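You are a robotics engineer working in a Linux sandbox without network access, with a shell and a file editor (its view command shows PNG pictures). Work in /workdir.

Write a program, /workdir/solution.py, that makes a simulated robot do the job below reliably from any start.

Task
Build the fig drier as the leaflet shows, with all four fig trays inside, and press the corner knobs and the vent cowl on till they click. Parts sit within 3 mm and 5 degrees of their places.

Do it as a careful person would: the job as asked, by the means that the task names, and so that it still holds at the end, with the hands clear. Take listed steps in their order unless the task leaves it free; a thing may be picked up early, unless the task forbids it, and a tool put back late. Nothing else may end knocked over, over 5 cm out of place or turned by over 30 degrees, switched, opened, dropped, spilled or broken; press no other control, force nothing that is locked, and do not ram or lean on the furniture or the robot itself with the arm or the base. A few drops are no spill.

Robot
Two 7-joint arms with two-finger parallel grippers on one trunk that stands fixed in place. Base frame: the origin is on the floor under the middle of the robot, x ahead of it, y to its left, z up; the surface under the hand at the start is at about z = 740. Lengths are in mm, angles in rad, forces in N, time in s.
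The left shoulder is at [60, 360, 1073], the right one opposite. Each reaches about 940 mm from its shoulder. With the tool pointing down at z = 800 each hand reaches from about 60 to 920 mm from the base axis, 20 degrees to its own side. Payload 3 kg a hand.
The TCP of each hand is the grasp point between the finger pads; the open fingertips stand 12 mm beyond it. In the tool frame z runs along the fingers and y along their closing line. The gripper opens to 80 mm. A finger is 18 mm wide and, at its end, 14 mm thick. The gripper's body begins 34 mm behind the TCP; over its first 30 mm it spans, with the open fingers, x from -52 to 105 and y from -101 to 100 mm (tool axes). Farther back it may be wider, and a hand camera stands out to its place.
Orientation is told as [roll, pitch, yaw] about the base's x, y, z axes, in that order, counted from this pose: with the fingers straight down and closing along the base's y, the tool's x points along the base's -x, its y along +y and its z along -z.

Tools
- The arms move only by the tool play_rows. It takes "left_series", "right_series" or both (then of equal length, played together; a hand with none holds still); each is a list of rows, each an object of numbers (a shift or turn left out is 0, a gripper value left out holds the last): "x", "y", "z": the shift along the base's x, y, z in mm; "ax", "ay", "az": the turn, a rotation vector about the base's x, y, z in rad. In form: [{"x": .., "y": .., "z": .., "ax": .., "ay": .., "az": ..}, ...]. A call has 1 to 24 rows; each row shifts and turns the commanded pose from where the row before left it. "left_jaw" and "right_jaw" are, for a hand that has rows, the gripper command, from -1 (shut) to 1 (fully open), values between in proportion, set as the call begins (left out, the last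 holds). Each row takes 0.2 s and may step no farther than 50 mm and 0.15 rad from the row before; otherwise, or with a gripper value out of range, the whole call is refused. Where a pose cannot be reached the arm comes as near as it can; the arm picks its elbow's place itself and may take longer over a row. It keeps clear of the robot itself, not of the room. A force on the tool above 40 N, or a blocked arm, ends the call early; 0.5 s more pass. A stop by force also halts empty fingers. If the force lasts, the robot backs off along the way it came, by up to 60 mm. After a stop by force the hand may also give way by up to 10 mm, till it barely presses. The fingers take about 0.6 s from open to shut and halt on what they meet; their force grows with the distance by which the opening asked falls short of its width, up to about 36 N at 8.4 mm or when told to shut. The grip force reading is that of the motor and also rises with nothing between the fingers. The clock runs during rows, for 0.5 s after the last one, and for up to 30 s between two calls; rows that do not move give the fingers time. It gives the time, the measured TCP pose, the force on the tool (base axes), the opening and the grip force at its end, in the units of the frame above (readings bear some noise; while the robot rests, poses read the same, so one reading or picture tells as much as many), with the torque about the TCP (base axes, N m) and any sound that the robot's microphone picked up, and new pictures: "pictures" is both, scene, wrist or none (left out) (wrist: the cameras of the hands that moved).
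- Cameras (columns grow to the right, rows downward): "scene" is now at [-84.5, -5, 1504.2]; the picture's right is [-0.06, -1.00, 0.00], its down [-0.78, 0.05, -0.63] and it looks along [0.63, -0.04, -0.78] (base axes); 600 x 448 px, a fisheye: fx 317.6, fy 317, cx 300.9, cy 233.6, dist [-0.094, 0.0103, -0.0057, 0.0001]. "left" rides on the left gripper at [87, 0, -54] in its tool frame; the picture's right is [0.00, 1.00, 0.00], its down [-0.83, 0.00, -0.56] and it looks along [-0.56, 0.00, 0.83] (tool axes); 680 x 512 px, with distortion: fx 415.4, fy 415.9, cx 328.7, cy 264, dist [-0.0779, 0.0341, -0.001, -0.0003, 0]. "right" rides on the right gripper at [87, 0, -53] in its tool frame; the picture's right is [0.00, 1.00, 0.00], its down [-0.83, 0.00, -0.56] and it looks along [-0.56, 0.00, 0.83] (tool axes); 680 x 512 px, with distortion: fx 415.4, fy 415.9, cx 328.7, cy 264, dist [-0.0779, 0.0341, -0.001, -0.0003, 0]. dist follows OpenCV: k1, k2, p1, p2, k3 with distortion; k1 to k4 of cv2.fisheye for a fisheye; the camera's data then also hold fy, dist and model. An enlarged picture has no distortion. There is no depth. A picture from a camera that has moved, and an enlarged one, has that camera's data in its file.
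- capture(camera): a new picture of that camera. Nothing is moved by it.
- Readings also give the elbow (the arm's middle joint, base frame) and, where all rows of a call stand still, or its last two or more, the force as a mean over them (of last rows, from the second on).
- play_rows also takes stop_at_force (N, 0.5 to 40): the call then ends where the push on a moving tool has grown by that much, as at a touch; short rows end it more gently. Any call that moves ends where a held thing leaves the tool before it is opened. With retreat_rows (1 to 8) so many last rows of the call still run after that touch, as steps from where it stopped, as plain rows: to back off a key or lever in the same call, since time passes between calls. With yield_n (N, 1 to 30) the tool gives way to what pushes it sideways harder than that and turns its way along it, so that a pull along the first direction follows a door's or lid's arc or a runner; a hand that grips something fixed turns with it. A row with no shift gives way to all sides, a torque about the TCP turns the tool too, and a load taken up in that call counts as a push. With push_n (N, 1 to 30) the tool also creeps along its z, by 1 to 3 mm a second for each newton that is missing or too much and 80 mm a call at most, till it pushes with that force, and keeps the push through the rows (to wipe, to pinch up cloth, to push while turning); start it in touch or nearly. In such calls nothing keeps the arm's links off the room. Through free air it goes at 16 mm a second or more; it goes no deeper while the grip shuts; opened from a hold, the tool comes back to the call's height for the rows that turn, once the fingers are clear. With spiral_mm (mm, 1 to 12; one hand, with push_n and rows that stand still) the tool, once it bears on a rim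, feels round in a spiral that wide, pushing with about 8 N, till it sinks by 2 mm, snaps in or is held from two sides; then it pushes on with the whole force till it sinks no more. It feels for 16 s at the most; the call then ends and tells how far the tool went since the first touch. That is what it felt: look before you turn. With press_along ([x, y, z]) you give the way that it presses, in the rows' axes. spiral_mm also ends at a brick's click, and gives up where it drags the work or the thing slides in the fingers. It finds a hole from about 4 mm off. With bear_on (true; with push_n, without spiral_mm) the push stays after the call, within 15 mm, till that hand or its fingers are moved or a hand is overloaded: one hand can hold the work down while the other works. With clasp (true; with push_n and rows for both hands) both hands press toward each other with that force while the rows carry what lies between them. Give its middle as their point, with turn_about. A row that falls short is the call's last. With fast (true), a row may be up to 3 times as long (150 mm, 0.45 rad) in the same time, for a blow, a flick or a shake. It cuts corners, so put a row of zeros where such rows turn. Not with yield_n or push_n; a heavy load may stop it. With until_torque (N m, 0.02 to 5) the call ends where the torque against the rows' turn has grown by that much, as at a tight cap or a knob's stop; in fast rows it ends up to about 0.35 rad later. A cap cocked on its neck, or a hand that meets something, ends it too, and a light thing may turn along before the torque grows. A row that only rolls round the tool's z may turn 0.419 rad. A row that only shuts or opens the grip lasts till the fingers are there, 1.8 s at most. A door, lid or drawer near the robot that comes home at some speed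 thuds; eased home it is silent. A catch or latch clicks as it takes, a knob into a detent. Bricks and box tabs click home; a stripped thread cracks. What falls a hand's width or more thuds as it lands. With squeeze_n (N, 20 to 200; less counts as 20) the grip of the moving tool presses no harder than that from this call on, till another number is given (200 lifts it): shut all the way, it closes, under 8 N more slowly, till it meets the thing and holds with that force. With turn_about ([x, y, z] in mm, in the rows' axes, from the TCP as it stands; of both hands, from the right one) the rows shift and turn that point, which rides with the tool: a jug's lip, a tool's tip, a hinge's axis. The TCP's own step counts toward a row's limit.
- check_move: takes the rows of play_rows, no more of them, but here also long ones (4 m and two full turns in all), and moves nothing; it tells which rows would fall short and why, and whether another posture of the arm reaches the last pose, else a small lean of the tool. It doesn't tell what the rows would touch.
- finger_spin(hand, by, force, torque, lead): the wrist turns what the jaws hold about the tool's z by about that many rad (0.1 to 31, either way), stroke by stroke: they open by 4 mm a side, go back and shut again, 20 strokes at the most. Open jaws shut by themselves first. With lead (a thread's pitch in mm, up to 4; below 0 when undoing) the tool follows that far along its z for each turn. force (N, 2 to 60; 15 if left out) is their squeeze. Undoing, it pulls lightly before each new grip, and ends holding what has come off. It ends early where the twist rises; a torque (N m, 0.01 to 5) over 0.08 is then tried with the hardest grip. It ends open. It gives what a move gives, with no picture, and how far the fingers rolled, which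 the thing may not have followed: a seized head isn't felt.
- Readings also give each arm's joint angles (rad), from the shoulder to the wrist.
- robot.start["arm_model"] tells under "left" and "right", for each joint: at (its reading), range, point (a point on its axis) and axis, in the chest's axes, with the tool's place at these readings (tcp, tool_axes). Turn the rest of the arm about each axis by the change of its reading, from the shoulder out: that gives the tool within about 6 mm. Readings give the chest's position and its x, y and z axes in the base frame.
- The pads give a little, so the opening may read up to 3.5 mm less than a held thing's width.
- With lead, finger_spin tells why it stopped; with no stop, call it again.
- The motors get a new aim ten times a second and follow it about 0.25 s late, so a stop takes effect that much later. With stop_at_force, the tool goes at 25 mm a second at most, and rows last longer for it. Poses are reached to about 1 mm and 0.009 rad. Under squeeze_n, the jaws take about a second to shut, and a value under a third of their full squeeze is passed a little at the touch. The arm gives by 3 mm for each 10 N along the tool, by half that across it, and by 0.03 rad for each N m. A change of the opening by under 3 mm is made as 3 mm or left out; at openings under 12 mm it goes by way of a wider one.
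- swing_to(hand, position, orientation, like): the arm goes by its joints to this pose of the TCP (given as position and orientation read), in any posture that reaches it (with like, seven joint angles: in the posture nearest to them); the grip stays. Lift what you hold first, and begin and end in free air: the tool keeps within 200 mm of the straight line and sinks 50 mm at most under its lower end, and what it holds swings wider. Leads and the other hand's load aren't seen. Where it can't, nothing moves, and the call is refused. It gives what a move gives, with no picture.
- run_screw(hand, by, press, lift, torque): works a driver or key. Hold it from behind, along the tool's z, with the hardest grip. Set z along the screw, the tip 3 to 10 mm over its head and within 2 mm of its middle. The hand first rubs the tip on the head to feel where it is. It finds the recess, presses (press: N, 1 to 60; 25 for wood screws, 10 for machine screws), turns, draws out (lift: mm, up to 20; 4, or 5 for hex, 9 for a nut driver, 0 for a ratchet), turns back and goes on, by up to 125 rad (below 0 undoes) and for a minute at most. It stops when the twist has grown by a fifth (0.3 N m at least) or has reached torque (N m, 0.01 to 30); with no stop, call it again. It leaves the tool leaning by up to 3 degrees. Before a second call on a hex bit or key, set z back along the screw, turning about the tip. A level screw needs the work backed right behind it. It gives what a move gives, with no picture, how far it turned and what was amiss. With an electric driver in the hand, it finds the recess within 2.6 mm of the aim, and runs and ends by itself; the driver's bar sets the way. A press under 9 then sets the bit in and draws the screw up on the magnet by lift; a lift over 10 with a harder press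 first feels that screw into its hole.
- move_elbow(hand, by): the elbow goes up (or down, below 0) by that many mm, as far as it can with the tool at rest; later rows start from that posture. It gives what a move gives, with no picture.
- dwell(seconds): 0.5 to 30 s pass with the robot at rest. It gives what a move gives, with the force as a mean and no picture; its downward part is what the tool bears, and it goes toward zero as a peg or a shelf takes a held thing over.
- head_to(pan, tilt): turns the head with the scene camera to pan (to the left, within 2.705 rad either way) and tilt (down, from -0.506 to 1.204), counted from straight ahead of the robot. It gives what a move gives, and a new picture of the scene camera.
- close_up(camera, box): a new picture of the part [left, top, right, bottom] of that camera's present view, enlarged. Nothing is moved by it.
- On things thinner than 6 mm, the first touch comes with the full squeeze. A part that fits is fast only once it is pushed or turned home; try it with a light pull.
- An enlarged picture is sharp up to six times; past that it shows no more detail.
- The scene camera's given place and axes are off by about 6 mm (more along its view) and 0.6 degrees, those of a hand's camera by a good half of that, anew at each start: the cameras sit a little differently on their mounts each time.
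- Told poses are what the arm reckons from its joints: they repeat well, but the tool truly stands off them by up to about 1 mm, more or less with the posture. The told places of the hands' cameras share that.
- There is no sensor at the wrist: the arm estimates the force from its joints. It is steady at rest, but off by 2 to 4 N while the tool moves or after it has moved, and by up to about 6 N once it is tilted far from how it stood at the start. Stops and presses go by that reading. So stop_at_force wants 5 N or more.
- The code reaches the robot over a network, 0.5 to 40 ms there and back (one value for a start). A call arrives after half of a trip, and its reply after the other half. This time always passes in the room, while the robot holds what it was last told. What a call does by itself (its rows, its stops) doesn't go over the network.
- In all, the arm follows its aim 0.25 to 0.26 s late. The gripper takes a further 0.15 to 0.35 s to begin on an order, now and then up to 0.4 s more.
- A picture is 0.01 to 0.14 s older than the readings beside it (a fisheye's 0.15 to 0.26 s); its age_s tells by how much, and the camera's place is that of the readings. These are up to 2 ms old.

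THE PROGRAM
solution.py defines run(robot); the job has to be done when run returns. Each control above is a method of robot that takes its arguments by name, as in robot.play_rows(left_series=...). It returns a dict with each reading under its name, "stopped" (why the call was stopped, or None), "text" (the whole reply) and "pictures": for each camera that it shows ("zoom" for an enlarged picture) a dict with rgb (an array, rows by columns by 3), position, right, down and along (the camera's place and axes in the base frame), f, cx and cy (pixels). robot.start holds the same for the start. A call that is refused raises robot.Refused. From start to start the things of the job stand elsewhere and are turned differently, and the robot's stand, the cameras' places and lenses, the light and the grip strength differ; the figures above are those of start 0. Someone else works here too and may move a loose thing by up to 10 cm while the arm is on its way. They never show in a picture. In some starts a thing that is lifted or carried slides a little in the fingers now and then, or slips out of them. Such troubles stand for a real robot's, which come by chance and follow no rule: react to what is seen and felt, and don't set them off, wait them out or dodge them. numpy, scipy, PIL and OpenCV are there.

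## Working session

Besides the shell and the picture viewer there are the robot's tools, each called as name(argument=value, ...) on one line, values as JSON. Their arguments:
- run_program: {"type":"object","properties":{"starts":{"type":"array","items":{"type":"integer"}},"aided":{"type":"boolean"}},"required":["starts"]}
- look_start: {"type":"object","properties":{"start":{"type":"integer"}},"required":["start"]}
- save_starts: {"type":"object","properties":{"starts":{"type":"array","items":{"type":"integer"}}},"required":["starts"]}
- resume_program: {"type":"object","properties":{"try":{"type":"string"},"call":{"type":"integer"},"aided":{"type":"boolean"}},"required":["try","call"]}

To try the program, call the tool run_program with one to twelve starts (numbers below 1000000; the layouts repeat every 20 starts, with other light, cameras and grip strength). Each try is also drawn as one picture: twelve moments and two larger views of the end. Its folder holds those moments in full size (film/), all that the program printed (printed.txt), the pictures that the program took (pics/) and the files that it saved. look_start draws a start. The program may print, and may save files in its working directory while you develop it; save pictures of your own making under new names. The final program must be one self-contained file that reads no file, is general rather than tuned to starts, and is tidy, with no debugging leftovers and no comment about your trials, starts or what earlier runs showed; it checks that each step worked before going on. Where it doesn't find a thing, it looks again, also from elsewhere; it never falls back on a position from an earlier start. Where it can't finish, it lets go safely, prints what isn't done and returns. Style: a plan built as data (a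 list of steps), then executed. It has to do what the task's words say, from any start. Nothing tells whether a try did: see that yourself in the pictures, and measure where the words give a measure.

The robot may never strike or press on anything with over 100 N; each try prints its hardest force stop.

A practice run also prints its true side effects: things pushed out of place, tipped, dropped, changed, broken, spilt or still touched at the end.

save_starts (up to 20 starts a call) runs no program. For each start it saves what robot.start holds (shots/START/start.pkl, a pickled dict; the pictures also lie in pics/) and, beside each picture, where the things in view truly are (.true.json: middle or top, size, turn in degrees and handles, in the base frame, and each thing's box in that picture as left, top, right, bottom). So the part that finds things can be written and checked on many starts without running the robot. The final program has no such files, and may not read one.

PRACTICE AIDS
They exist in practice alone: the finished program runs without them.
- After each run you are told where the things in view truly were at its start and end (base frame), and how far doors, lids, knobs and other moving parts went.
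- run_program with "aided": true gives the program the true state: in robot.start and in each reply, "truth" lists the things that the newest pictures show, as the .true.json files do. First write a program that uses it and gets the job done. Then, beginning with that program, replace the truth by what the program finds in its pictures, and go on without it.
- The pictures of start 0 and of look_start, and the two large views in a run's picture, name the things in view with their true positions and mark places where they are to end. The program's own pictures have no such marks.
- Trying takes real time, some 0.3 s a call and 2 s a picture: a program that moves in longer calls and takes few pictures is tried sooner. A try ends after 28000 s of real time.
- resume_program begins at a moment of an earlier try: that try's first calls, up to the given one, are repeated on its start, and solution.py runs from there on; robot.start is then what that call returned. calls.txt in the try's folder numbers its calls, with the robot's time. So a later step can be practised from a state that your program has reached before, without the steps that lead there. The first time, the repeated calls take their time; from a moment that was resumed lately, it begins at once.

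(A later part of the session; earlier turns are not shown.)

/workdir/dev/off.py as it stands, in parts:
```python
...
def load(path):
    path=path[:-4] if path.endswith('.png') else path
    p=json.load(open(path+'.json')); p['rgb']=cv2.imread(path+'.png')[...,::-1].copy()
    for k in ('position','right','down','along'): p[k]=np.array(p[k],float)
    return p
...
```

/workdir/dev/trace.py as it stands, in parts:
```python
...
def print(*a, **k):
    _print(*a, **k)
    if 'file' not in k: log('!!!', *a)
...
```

View /workdir/runs/012_start0/film.png

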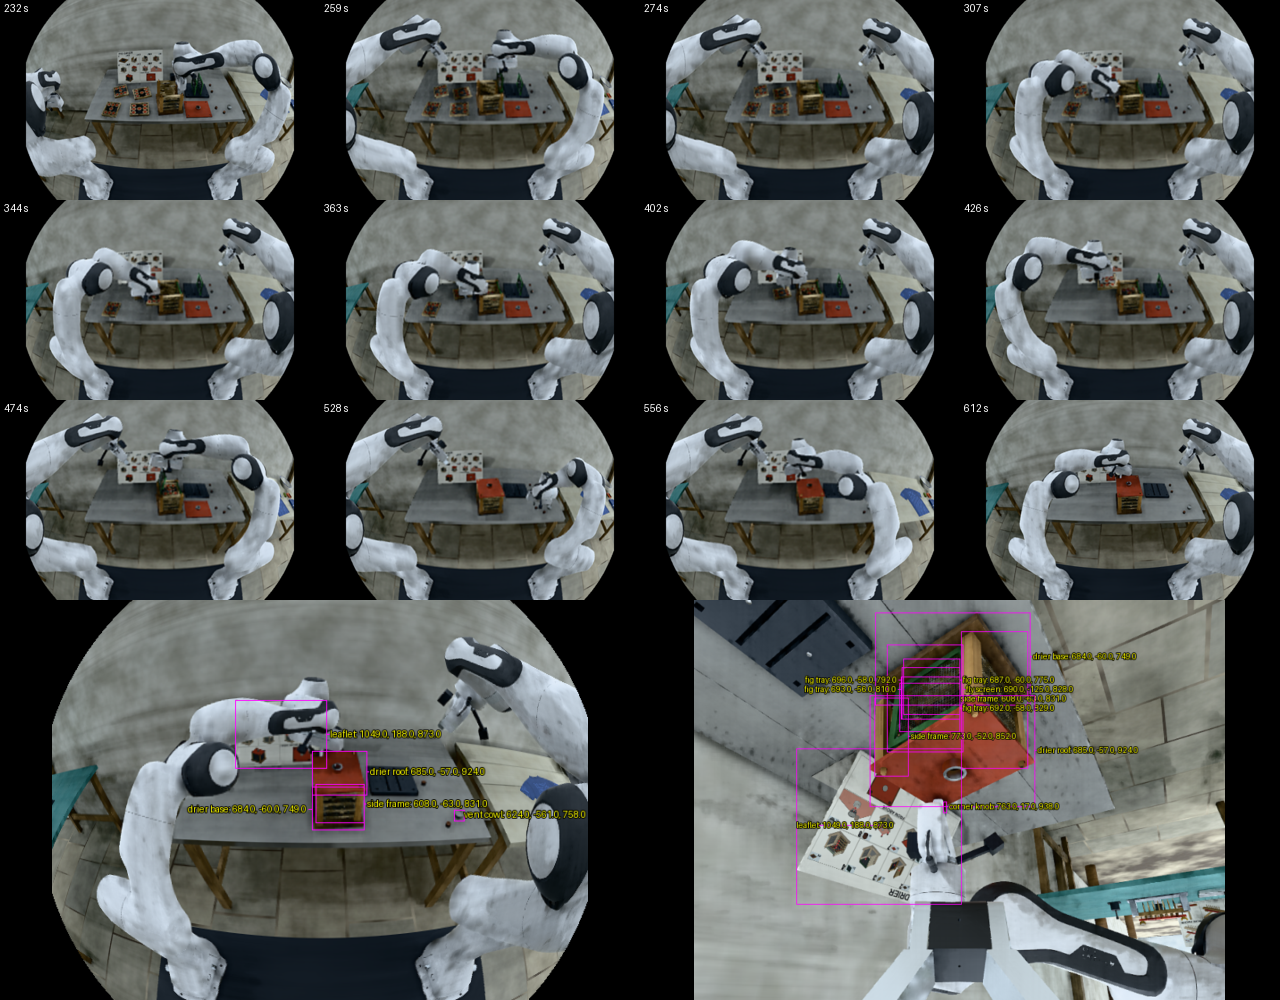

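```bash
cd /workdir && grep -n -i -E "click|sound|snap" runs/012_start0/log.txt runs/012_start0/calls.txt | cut -c1-400 | head; grep -n -i -r -h -E "sound|click" runs/00[2-8]*/printed.txt runs/00[2-8]*/log.txt 2>/dev/null | cut -c1-300 | head -5; python3 - <<'E'
import pickle
st=pickle.load(open('/workdir/runs/012_start0/state14.pkl','rb'))
print({k:(v if k not in('truth',) else '..') for k,v in st['rightreply'].items()})
E
```

```text
runs/012_start0/log.txt:78:418 !!! press corner knob 1 on: the corner knob has not clicked home
{'stopped': None, 'text': "clock: 519.5\nleft_position: [519.5, 185.3, 1218.8]\nleft_orientation: [0.0, -0.454, -0.998]\nleft_wrist_force: [0.0, 0.1, -1.4]\nleft_moment: [-0.11, -0.02, -0.05]\nleft_width: 80.0\nleft_grasp_force: 0.0\nleft_joint angles: [-0.131, -0.447, 0.335, 2.227, 0.536, 1.066, -1.002]\nleft_elbow: [-2.0, 323.8, 1391.9]\nright_position: [679.7, -63.8, 957.6]\nright_orientation: [0.002, 0.009, 1.702]\nright_wrist_force: [-2.5, 1.7, 1.2]\nright_moment: [-0.09, -0.19, -0.02]\nright_width: 59.5\nright_grasp_force: 0.1\nright_joint angles: [-0.12, 0.658, 0.709, 1.59, -0.48, 1.077, -0.981]\nright_elbow: [308.0, -336.1, 1284.9]\nright joints allow a turn about the tool's z of: [3.316, -2.967]\nchest position: [-0.0, -0.1, 1073.1]\nchest axes: [[1.0, 0.0, -0.0001], [0.0, 1.0, 0.0], [0.0001, 0.0, 1.0]]\nhead pan, tilt: [-0.002, 0.801]", 'clock': 519.5, 'left_position': [519.5, 185.3, 1218.8], 'left_orientation': [0.0, -0.454, -0.998], 'left_wrist_force': [0.0, 0.1, -1.4], 'left_moment': [-0.11, -0.02, -0.05], 'left_width': 80.0, 'left_grasp_force': 0.0, 'left_joint angles': [-0.131, -0.447, 0.335, 2.227, 0.536, 1.066, -1.002], 'left_elbow': [-2.0, 323.8, 1391.9], 'right_position': [679.7, -63.8, 957.6], 'right_orientation': [0.002, 0.009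, 1.702], 'right_wrist_force': [-2.5, 1.7, 1.2], 'right_moment': [-0.09, -0.19, -0.02], 'right_width': 59.5, 'right_grasp_force': 0.1, 'right_joint angles': [-0.12, 0.658, 0.709, 1.59, -0.48, 1.077, -0.981], 'right_elbow': [308.0, -336.1, 1284.9], "right joints allow a turn about the tool's z of": [3.316, -2.967], 'chest position': [-0.0, -0.1, 1073.1], 'chest axes': [[1.0, 0.0, -0.0001], [0.0, 1.0, 0.0], [0.0001, 0.0, 1.0]], 'head pan, tilt': [-0.002, 0.801], 'truth': '..'}
```

```bash
cd /workdir && cat > solution.py <<'E'
def run(robot):
    std=set(robot.start)
    def st(dz,n=1,**k):
        r=robot.play_rows(right_series=[{'z':dz}]*n,**k)
        t=[(q['centre'][2],q['foot_top_z']) for q in r.get('truth',[]) if 'knob' in q['name'] and q['centre'][2]>800]
        print(dz*n,r['right_position'],r['right_wrist_force'],r['right_grasp_force'],[l for l in r['text'].split('\n') if not l.startswith(('left_','right_','chest','head','clock','right joints'))],t)
    for i in range(11): st(-1.,2)
    for i in range(3): st(2.,3)
    for i in range(4): st(2.,1)
E
```

```text
(no output)
```

resume_program(try="012_start0", call=401, aided=true)

```text
start 0: the program ran to its end; ended at 557 s after 18 calls; force stops 0; side effects: drier roof is still touched; drier knob is still touched; picture: runs/013_start0/film.png
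truly, at the start (base frame, mm): drier base middle [759.0, -65.0, 749.0], turned 7.0 degrees; side frame middle [835.0, -236.0, 835.0], turned 90.0 degrees; side frame middle [835.0, -384.0, 835.0], turned -90.0 degrees; fly screen middle [835.0, -280.0, 815.0], turned 0.0 degrees; fly screen middle [835.0, -330.0, 815.0], turned 0.0 degrees; fig tray middle [616.0, 154.0, 749.0], turned -85.0 degrees; fig tray middle [615.0, 377.0, 749.0], turned 173.0 degrees; fig tray middle [798.0, 152.0, 749.0], turned 106.0 degrees; fig tray middle [828.0, 343.0, 749.0], turned -160.0 degrees; drier roof middle [623.0, -284.0, 752.0], turned -89.0 degrees; corner knob middle [552.0, -106.0, 750.0], turned -34.0 degrees; corner knob middle [921.0, -467.0, 750.0], turned 43.0 degrees; corner knob middle [580.0, -500.0, 750.0], turned 2.0 degrees; corner knob middle [827.0, -459.0, 750.0], turned 3.0 degrees; vent cowl middle [624.0, -561.0, 758.0], turned 54.0 degrees
truly, at the end (base frame, mm): drier base middle [680.0, -65.0, 749.0], turned 7.0 degrees; side frame middle [603.0, -74.0, 831.0], turned -173.0 degrees; side frame middle [757.0, -55.0, 840.0], turned 7.0 degrees; fly screen middle [687.0, -131.0, 828.0], turned 7.0 degrees; fly screen middle [672.0, 2.0, 828.0], turned 7.0 degrees; fig tray middle [680.0, -65.0, 788.0], turned 6.0 degrees; fig tray middle [678.0, -64.0, 852.0], turned -173.0 degrees; fig tray middle [678.0, -64.0, 884.0], turned 7.0 degrees; fig tray middle [681.0, -64.0, 820.0], turned -173.0 degrees; drier roof middle [680.0, -65.0, 920.0], turned 7.0 degrees; corner knob middle [755.0, 12.0, 927.0], turned -56.0 degrees; corner knob middle [921.0, -467.0, 750.0], turned 43.0 degrees; corner knob middle [580.0, -500.0, 750.0], turned 2.0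 degrees; corner knob middle [827.0, -459.0, 750.0], turned 3.0 degrees; vent cowl middle [624.0, -561.0, 758.0], turned 54.0 degrees; leaflet middle [1049.0, 188.0, 873.0], turned -88.0 degrees
-2.0 [754.1, 12.8, 925.3] [-0.9, 0.9, 2.6] 36.0 [] [(921.0, [911.0, 931.0])]
-2.0 [754.2, 12.9, 924.0] [0.0, 1.6, 2.5] 36.0 [] [(920.0, [910.0, 930.0])]
-2.0 [754.5, 13.0, 923.5] [0.6, 1.2, 5.7] 35.8 [] [(919.0, [909.0, 930.0])]
-2.0 [754.5, 13.3, 923.2] [0.8, 0.7, 8.1] 36.0 [] [(919.0, [909.0, 930.0])]
-2.0 [754.8, 13.3, 923.2] [0.5, 0.7, 9.8] 36.3 [] [(919.0, [909.0, 930.0])]
-2.0 [754.9, 13.4, 923.1] [0.4, 0.4, 13.0] 35.8 [] [(919.0, [909.0, 929.0])]
-2.0 [754.8, 13.3, 922.7] [-1.9, -0.5, 17.8] 35.9 ['heard: snap'] [(919.0, [909.0, 929.0])]
-2.0 [755.2, 13.2, 922.2] [-0.6, -0.4, 17.2] 36.1 [] [(918.0, [908.0, 928.0])]
-2.0 [755.7, 13.2, 922.0] [-0.5, -1.0, 19.5] 36.2 [] [(918.0, [908.0, 928.0])]
-2.0 [756.3, 13.3, 922.1] [-2.1, -1.4, 21.5] 36.2 [] [(918.0, [908.0, 928.0])]
-2.0 [756.3, 13.2, 921.0] [-1.3, -1.7, 24.4] 36.2 [] [(918.0, [908.0, 928.0])]
6.0 [755.2, 13.3, 921.0] [0.4, 1.4, 14.7] 36.0 [] [(918.0, [908.0, 928.0])]
6.0 [754.7, 13.1, 920.8] [1.3, 0.2, 6.3] 36.1 [] [(918.0, [908.0, 928.0])]
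6.0 [754.1, 12.8, 921.5] [1.2, 0.2, -2.9] 36.1 [] [(919.0, [909.0, 929.0])]
2.0 [754.5, 12.7, 923.6] [-1.8, -0.9, -3.8] 35.8 [] [(921.0, [911.0, 931.0])]
2.0 [754.6, 12.4, 926.1] [-1.1, -1.0, -4.8] 36.3 [] [(923.0, [913.0, 934.0])]
2.0 [754.3, 12.5, 927.7] [-1.5, -0.8, -5.3] 36.1 [] [(925.0, [915.0, 935.0])]
2.0 [754.7, 12.5, 930.3] [-2.6, 0.6, -3.8] 35.8 [] [(927.0, [917.0, 938.0])]
```

```bash
cd /workdir && ls && wc -l src/*.py && cat dev/mk.sh
```

```text
dev
pics
runs
shots
solution.py
src
src_v1
start0
   78 src/10_geometry.py
  136 src/20_shapes.py
  170 src/30_vision.py
  104 src/40_finding.py
   84 src/50_kinds.py
  164 src/60_arm.py
  304 src/70_bench.py
  434 src/80_builder.py
   39 src/90_plan.py
 1513 total
#!/bin/bash
# usage: mk.sh [stop step] [state file]   |  mk.sh final
cd /workdir
if [ "$1" = final ]; then cat src/*.py > solution.py; else
( cat src/*.py dev/trace.py; echo "STOP = ${1:-99}"; if [ -n "$2" ]; then echo "RESUME = '/workdir/$2'"; else echo "RESUME = None"; fi ) > solution.py; fi
python3 -m py_compile solution.py && rm -rf __pycache__
```

```bash
cd /workdir && cat src/00*.py src/10_geometry.py src/20_shapes.py src/30_vision.py
```

```text
"""Builds the fig drier as its leaflet shows. Lengths are in mm, angles in rad."""
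import itertools
import math
from dataclasses import dataclass, field

import cv2
import numpy as np
from scipy.optimize import least_squares
from scipy.spatial.transform import Rotation

# ---------------------------------------------------------------- poses

IDENTITY = np.eye(4)
QUARTER = math.pi / 2


def motion(step):
    """The pose of a shift and a rotation vector."""
    result = np.eye(4)
    result[:3, :3] = Rotation.from_rotvec(step[3:6]).as_matrix()
    result[:3, 3] = step[:3]
    return result


def step_of(pose):
    """The shift and the rotation vector of a pose."""
    return np.r_[pose[:3, 3], Rotation.from_matrix(pose[:3, :3]).as_rotvec()]


def at(x=0.0, y=0.0, z=0.0, yaw=0.0):
    return motion([x, y, z, 0.0, 0.0, yaw])


def pitched(angle):
    return motion([0.0, 0.0, 0.0, 0.0, angle, 0.0])


def raised(pose, height):
    return at(z=height) @ pose


def inverse(pose):
    return np.linalg.inv(pose)


def moved(pose, points):
    return np.asarray(points, float) @ pose[:3, :3].T + pose[:3, 3]


def yaw_of(pose):
    """The heading of the pose's y axis, less a quarter turn."""
    return math.atan2(-pose[0, 1], pose[1, 1])


def upright(pose, z=None):
    return at(pose[0, 3], pose[1, 3], pose[2, 3] if z is None else z, yaw_of(pose))


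def wrapped(angle, period=2 * math.pi):
    return (angle + period / 2) % period - period / 2


def apart(one, other):
    """The level distance between two poses."""
    return float(np.linalg.norm(one[:2, 3] - other[:2, 3]))


def misfit_of(pose, goal):
    """The distance and the angle between two poses."""
    step = step_of(inverse(goal) @ pose)
    return np.linalg.norm(step.reshape(2, 3), axis=1)


def both(*values):
    """Every combination of signs of the values."""
    return list(itertools.product(*[(value, -value) for value in values]))


# ---------------------------------------------------------------- shapes


def box(x0, x1, y0, y1, z0, z1):
    return np.sort([[x0, y0, z0], [x1, y1, z1]], axis=0).astype(float)


class Shape:
    """Boxes, upright rods (x, y, z0, z1, radius), level rings (x, y, z, radius) and edgeless meshes."""

    def __init__(self, boxes=(), rods=(), rings=(), meshes=(), step=4.0):
        self.boxes, self.rods = [*boxes, *meshes], list(rods)
        points, ways = [np.zeros((0, 3))], [np.zeros((0, 3))]
        for low, high in boxes:
            for axis in range(3):
                length = high[axis] - low[axis]
                count = int(max(3, length / step)) if length > 3 else 0
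                for u, v in itertools.product((low, high), repeat=2):
                    line = np.zeros((count, 3))
                    line[:, axis] = np.linspace(low[axis], high[axis], count + 2)[1:-1]
                    line[:, axis - 1], line[:, axis - 2] = u[axis - 1], v[axis - 2]
                    points.append(line)
                    ways.append(np.tile(np.eye(3)[axis], (count, 1)))
        for x, y, z, radius in rings:
            turn = np.linspace(0, 2 * math.pi, int(max(20, 2.5 * radius)), endpoint=False)
            points.append([x, y, z] + radius * np.c_[np.cos(turn), np.sin(turn), 0 * turn])
            ways.append(np.c_[-np.sin(turn), np.cos(turn), 0 * turn])
        self.points, self.ways = np.vstack(points), np.vstack(ways)

    @staticmethod
    def joined(members, edgeless=()):
        """One shape of several (shape, pose), each turned by whole quarters at most."""
        whole = Shape()
        for shape, pose in (*members, *edgeless):
            whole.boxes += [np.sort(moved(pose, corners), axis=0) for corners in shape.boxes]
        for shape, pose in members:
            whole.rods += [(*moved(pose, (x, y, z0)), z1 + pose[2, 3], radius) for x, y, z0, z1, radius in shape.rods]
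            whole.points = np.vstack([whole.points, moved(pose, shape.points)])
            whole.ways = np.vstack([whole.ways, shape.ways @ pose[:3, :3].T])
        return whole

    def contains(self, points, margin):
        """Whether any of the points lies within the margin of one of the boxes."""
        return any(((points > low - margin) & (points < high + margin)).all(1).any() for low, high in self.boxes)

    def gap(self, points):
        """How far the nearest of the points lies outside the shape's level outline."""
        return float((np.abs(points[..., :2]) - np.abs(self.points[:, :2]).max(0)).max(-1).min())

    def hides(self, eye, points, margin=-0.03):
        """Which of the points lie behind this shape, seen from the eye (all in its own frame)."""
        rays = points - eye
        rays[np.abs(rays) < 1e-9] = 1e-9
        hidden = np.zeros(len(points), bool)
        for low, high in self.boxes:
            a, b = (low - margin - eye) / rays, (high + margin - eye) / rays
            enter, leave = np.minimum(a, b).max(1), np.maximum(a, b).min(1)
            hidden |= (enter < leave) & (enter < 1) & (leave > 0)
        for x, y, z0, z1, radius in self.rods:
            offset = eye[:2] - (x, y)
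            square = (rays[:, :2] ** 2).sum(1)
            middle = -(rays[:, :2] @ offset) / square
            spread = middle ** 2 - (offset @ offset - (radius + margin) ** 2) / square
            half = np.sqrt(np.maximum(spread, 0))
            a, b = (z0 - margin - eye[2]) / rays[:, 2], (z1 + margin - eye[2]) / rays[:, 2]
            enter = np.maximum(middle - half, np.minimum(a, b))
            leave = np.minimum(middle + half, np.maximum(a, b))
            hidden |= (enter < leave) & (enter < 1) & (leave > 0)
        return hidden

    def edges(self, eye):
        """Points on the edges that show from the eye, and the edges' directions there."""
        points, ways = [self.points], [self.ways]
        for x, y, z0, z1, radius in self.rods:
            distance = math.hypot(eye[0] - x, eye[1] - y)
            if distance > 1.5 * radius and z1 - z0 > 5:
                heights = np.linspace(z0, z1, 10)[1:-1]
                for side in (1, -1):
                    turn = math.atan2(eye[1] - y, eye[0] - x) + side * math.acos(radius / distance)
                    points.append([(x + radius * math.cos(turn), y + radius * math.sin(turn), z) for z in heights])
                    ways.append(np.tile([0.0, 0.0, 1.0], (len(heights), 1)))
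        points, ways = np.vstack(points), np.vstack(ways)
        shown = ~self.hides(eye, points)
        return points[shown], ways[shown]


# Every part has its origin in the middle of the face that it stands on. The drier is as wide as
# the base's x and opens along its y. A side frame's x points into the drier.
POST_X, POST_Y = 84.0, 68.0
GROOVE_Y = 67.1
RUNNER_TOPS = (16.0, 48.0, 80.0, 112.0)
BASE_HEIGHT, FRAME_HEIGHT, SCREEN_HEIGHT, TRAY_HEIGHT, ROOF_HEIGHT = 18.0, 141.7, 140.0, 18.0, 8.0
PEG_BELOW, PEG_ABOVE = 14.0, 18.2
TRAY_DEPTH, TRAY_WALL = 121.0, 7.0
COLLAR_TOP, SPIGOT = 24.0, 10.0
FIGS = [(0.0, 0.0)] + [(x, y) for x in (42.0, -42.0) for y in (34.0, 0.0, -34.0)]

BASE = Shape(boxes=[box(-108, 108, -90, 90, 0, BASE_HEIGHT), box(-60, 60, -52, 52, 17, 18.4)],
             rings=[(x, y, BASE_HEIGHT, 4.85) for x, y in both(POST_X, POST_Y)])
FRAME = Shape(
    boxes=[box(-8, 8, -56, 56, 128, FRAME_HEIGHT)]
    + [box(x0, x1, side * y0, side * y1, 0, FRAME_HEIGHT) for side in (1, -1)
       for x0, x1, y0, y1 in ((-8, 6, 56, 80), (6, 12, 56, 62.4), (6, 12, 71.8, 80))]
    + [box(12, 21, -60, 60, top - 6, top - 0.2) for top in RUNNER_TOPS]
    + [box(-2, 12, -56, 56, top - 6, top + 5.6) for top in RUNNER_TOPS],
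    rods=[(0, y, z0, z1, 4.5) for y in (POST_Y, -POST_Y)
          for z0, z1 in ((FRAME_HEIGHT, FRAME_HEIGHT + PEG_ABOVE - 3), (3 - PEG_BELOW, 0))],
    rings=[(0, y, FRAME_HEIGHT + PEG_ABOVE, 2.95) for y in (POST_Y, -POST_Y)],
    meshes=[box(-3, -2, -56, 56, 0, 128)], step=5.0)
SCREEN = Shape(boxes=[box(-4, 4, side * 64, side * 77, 0, SCREEN_HEIGHT) for side in (1, -1)]
               + [box(-4, 4, -64, 64, z, z + 13) for z in (0, SCREEN_HEIGHT - 13)],
               meshes=[box(-0.5, 0.5, -64, 64, 13, SCREEN_HEIGHT - 13)], step=3.0)
TRAY = Shape(boxes=[box(side * 63, side * 70, -60.5, 60.5, 0, TRAY_HEIGHT) for side in (1, -1)]
             + [box(-63, 63, side * 53.5, side * 60.5, 0, TRAY_HEIGHT) for side in (1, -1)],
             rings=[(x, y, 15.6, 16.0) for x, y in FIGS], meshes=[box(-63, 63, -53.5, 53.5, 0, 1)])
ROOF = Shape(boxes=[box(-100, 100, -83, 83, 0, ROOF_HEIGHT)], rods=[(0, 0, ROOF_HEIGHT, COLLAR_TOP, 18.0)],
             rings=[(x, y, ROOF_HEIGHT, 5.25) for x, y in both(POST_X, POST_Y)]
             + [(0, 0, COLLAR_TOP, 18.0), (0, 0, COLLAR_TOP, 13.0)])
KNOB = Shape(rods=[(0, 0, 0, 16, 11.0)], rings=[(0, 0, 0, 11.0), (0, 0, 16, 11.0), (0, 0, 20, 6.5)])
COWL = Shape(rods=[(0, 0, 0, 10, 12.0), (0, 0, 10, 23.4, 17.5), (0, 0, 23.4, 26.7, 21.0)],
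             rings=[(0, 0, 0, 12.0), (0, 0, 10, 17.5), (0, 0, 23.4, 21.0), (0, 0, 26.7, 21.0)])
RACK = Shape(boxes=[box(-106, 106, -90, 90, 0, 18)])
FRAMES_IN_RACK = (at(-80.5, 0, 22), at(80.5, 0, 22, math.pi))
SCREENS_IN_RACK = (at(-25, 0, 5), at(25, 0, 5))
FULL_RACK = Shape.joined([(RACK, IDENTITY)] + [(FRAME, pose) for pose in FRAMES_IN_RACK]
                         + [(SCREEN, pose) for pose in SCREENS_IN_RACK])


def hand_shape(opening):
    """The gripper about its grasp point: z is up the fingers, y across them, the camera is at -x."""
    fingers = [box(-half, half, side * opening / 2, side * (opening / 2 + thickness), z0, z1) for side in (1, -1)
               for half, thickness, z0, z1 in ((9, 14, -12, 2), (10, 20, 2, 14), (11, 26, 14, 34))]
    return Shape(boxes=fingers + [box(-32, 32, -101, 101, 34, 100), box(-105, 52, -17, 17, 36, 80),
                                  box(-48, 48, -48, 48, 100, 260), box(-35, 35, -88, 0, 95, 140)], step=40.0)


# ---------------------------------------------------------------- pictures


class View:
    """A picture with its camera; mount_error corrects the camera's told pose."""

    def __init__(self, picture, mount_error=IDENTITY):
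        self.picture, self.told = picture, np.eye(4)
        axes = np.column_stack([picture[name] for name in ("right", "down", "along")])
        self.told[:3, :3] = Rotation.from_matrix(axes).as_matrix()
        self.told[:3, 3] = picture["position"]
        self.pose = self.told @ mount_error
        self.focal = np.array([picture["f"], picture.get("fy", picture["f"])], float)
        self.centre = np.array([picture["cx"], picture["cy"]], float)
        self.lens = picture.get("model")
        self.distortion = picture.get("dist")
        self.image = cv2.GaussianBlur(np.asarray(picture["rgb"], np.float32), (0, 0), 0.7)
        self.root = np.sqrt(self.image)
        self.size = np.array(self.image.shape[1::-1])
        self.tones = None

    def tone(self, name):
        self.tones = self.tones or tones(self.image)
        return self.tones[name]

    def pixels(self, points, pose=IDENTITY):
        """Where points, given in the frame of pose, show in the picture."""
        local = moved(inverse(self.pose) @ pose, points)
        flat = local[..., :2] / np.maximum(local[..., 2:], 1e-3)
        square = (flat ** 2).sum(-1, keepdims=True)
        if self.lens == "fisheye":
            radius = np.sqrt(square) + 1e-9
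            angle = np.arctan(radius)
            flat = flat * angle * np.polyval([*self.distortion[::-1], 1], angle ** 2) / radius
        elif self.distortion is not None:
            k1, k2, p1, p2, k3 = self.distortion
            square = np.minimum(square, 2.0)
            x, y = np.clip(flat[..., :1], -2, 2), np.clip(flat[..., 1:], -2, 2)
            flat = flat * np.polyval([k3, k2, k1, 1], square) + np.concatenate(
                [2 * p1 * x * y + p2 * (square + 2 * x * x), p1 * (square + 2 * y * y) + 2 * p2 * x * y], -1)
        return flat * self.focal + self.centre

    def inside(self, pixels, border=3):
        return ((pixels > border) & (pixels < self.size - 1 - border)).all(-1)

    def box_around(self, points):
        """The part of the picture that holds these points, as far as they are in it."""
        pixels = np.clip(self.pixels(points), 0, self.size - 1)
        half = np.clip(1.1 * (np.ptp(pixels, axis=0) / self.size).max(), 0.17, 1.0) * (self.size - 1) / 2
        middle = np.clip((pixels.min(0) + pixels.max(0)) / 2, half, self.size - 1 - half)
        return [int(value) for value in (*(middle - half + 0.5), *(middle + half + 0.5))]

    def sample(self, pixels):
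        pixels = np.clip(pixels, -1e4, 1e4).astype(np.float32)
        return cv2.remap(self.root, pixels[..., 0], pixels[..., 1], cv2.INTER_LINEAR, borderMode=cv2.BORDER_REPLICATE)


class Trace:
    """The edges of a shape in a view, each matched to the picture's nearest clear edge."""

    def __init__(self, view, shape, pose, blockers, reach):
        eye = view.pose[:3, 3]
        points, ways = shape.edges(moved(inverse(pose), eye))
        keep = view.inside(view.pixels(points, pose))
        points, ways = points[keep], ways[keep]
        for blocker, place in blockers:
            back = inverse(place)
            keep = ~blocker.hides(moved(back, eye), moved(back @ pose, points), 0.5 * reach)
            points, ways = points[keep], ways[keep]
        self.view, self.points = view, points
        self.pixels = view.pixels(points, pose)
        along = view.pixels(points + 0.01 * ways, pose) - self.pixels
        along /= np.linalg.norm(along, axis=1, keepdims=True) + 1e-12
        self.across = np.c_[-along[:, 1], along[:, 0]]
        self.scale = view.focal[0] / np.maximum(moved(inverse(view.pose) @ pose, points)[:, 2], 1.0)
        self.reach = np.maximum(2.0, reach * self.scale)
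        self.offset, self.strength = self.match(along) if len(points) else (np.zeros(0), np.zeros(0))

    def match(self, along):
        steps = np.arange(-2 * math.ceil(self.reach.max()) - 4, 2 * math.ceil(self.reach.max()) + 5) / 2
        line = self.pixels[:, None] + steps[None, :, None] * self.across[:, None]
        profile = sum(self.view.sample(line + side * along[:, None]) for side in (-2, 0, 2)) / 3
        slope = np.linalg.norm(profile[:, 4:] - profile[:, :-4], axis=2)
        left, middle, right = slope[:, :-2], slope[:, 1:-1], slope[:, 2:]
        steps = steps[3:-3]
        share = steps / self.reach[:, None]
        merit = middle * (middle >= left) * (middle >= right) * (np.abs(share) <= 1) * np.exp(-share ** 2)
        best = (np.arange(len(merit)), merit.argmax(1))
        bend = np.minimum(left[best] - 2 * middle[best] + right[best], -1e-6)
        offset = steps[best[1]] + 0.25 * np.clip((left[best] - right[best]) / bend, -2, 2)
        return offset, np.minimum(middle[best] * (merit[best] > 0), 1.0)

    def shift(self, pose):
        """How far each edge point moves across its edge when the shape takes this pose."""
        return ((self.view.pixels(self.points, pose) - self.pixels) * self.across).sum(1)

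    def agreement(self):
        """For each edge point, how clearly the picture has an edge just there (0 to 1)."""
        return self.strength * (np.abs(self.offset) < np.maximum(0.8, 0.3 * self.scale))


COARSE = (4.0, 3.0, 2.0, 1.5, 1.0, 0.6, 0.6)
FINE = (1.5, 1.0, 0.6, 0.6)


def agreement_of(traces):
    """The share of the traces' edges that the pictures bear out."""
    values = np.concatenate([trace.agreement() for trace in traces])
    return float(values.mean()) if len(values) >= 8 else 0.0


def adjust(sights, place, spread, reaches=COARSE, start=None):
    """Finds the unknowns for which the shapes' edges lie on those in the pictures.

    sights: (view, shape, blockers) each; place(unknowns) gives a pose for each sight; spread is how
    far from zero each unknown is expected. Returns the unknowns and a trace for each sight.
    """
    spread = np.asarray(spread, float)
    unknowns = np.zeros(len(spread)) if start is None else np.array(start, float)
    for reach in reaches:
        traces = [Trace(view, shape, pose, blockers, reach)
                  for (view, shape, blockers), pose in zip(sights, place(unknowns))]
        offset, strength, scale, window = (np.concatenate([getattr(trace, name) for trace in traces])
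                                           for name in ("offset", "strength", "scale", "reach"))
        slopes = np.column_stack([
            np.concatenate([trace.shift(pose) for trace, pose in zip(traces, place(unknowns + step))]) / 1e-3
            for step in 1e-3 * np.diag(spread)])
        trust = strength ** 2 / (1.0 + (0.25 * scale) ** 2)
        change = np.zeros(len(spread))
        for tolerance in (1.0, 1.0, 0.6, 0.6, 0.4, 0.4, 0.4):
            weight = trust / (1 + ((offset - slopes @ change) / (tolerance * window)) ** 2) ** 2
            change = np.linalg.solve(slopes.T @ (slopes * weight[:, None]) + np.eye(len(spread)),
                                     slopes.T @ (weight * offset) - unknowns / spread)
        unknowns = unknowns + change * spread
    return unknowns, traces


def fit(views, shape, guess, spread, blockers=(), reaches=COARSE, starts=(None,)):
    """The pose of a shape near a guess, and its agreement; spread is along and about its own axes."""
    sights = [(view, shape, blockers) for view in views]
    found = [adjust(sights, lambda step: [guess @ motion(step)] * len(views), spread, reaches, start)
             for start in starts]
    step, traces = max(found, key=lambda result: agreement_of(result[1]))
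    return guess @ motion(step), agreement_of(traces)


def scan(view, shape, guess, radius, turns, cell=4.0, count=6):
    """The likeliest poses of a shape that has been shifted on the level and turned by one of the turns."""
    slopes = np.stack([cv2.Sobel(view.root, -1, *order, scale=0.25) for order in ((1, 0), (0, 1))], -1)
    edges = np.minimum([np.linalg.norm(slopes @ (math.cos(turn), math.sin(turn)), axis=2)
                        for turn in np.arange(8) * math.pi / 8], 1.0)
    blur = 0.5 * cell * view.focal[0] / np.linalg.norm(view.pose[:3, 3] - guess[:3, 3])
    edges = np.array([cv2.GaussianBlur(edge, (0, 0), blur) for edge in edges - np.roll(edges, 4, 0)])
    shifts = np.mgrid[-radius:radius:cell, -radius:radius:cell, :1].reshape(3, -1).T
    poses = [at(*guess[:3, 3], turn) @ at(*-guess[:3, 3]) @ guess for turn in turns]
    scores = np.zeros((len(poses), len(shifts)))
    for score, pose in zip(scores, poses):
        trace = Trace(view, shape, pose, (), 1.0)
        some = slice(None, None, 1 + len(trace.points) // 250)
        bins = np.round(np.arctan2(*trace.across[some].T[::-1]) * 8 / math.pi).astype(int) % 8
        pixels = np.clip(view.pixels(moved(pose, trace.points[some]) + shifts[:, None]), 0, view.size - 1).astype(int)
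        score += edges[bins, pixels[..., 1], pixels[..., 0]].sum(1) / max(len(bins), 1)
    found = []
    for _ in range(count):
        turn, shift = np.unravel_index(scores.argmax(), scores.shape)
        found.append(at(*shifts[shift]) @ poses[turn])
        scores[np.ix_(np.abs(turns - turns[turn]) < 0.2, np.linalg.norm(shifts - shifts[shift], axis=1) < 3 * cell)] = -1
    return found

cat: 'src/00*.py': No such file or directory
```

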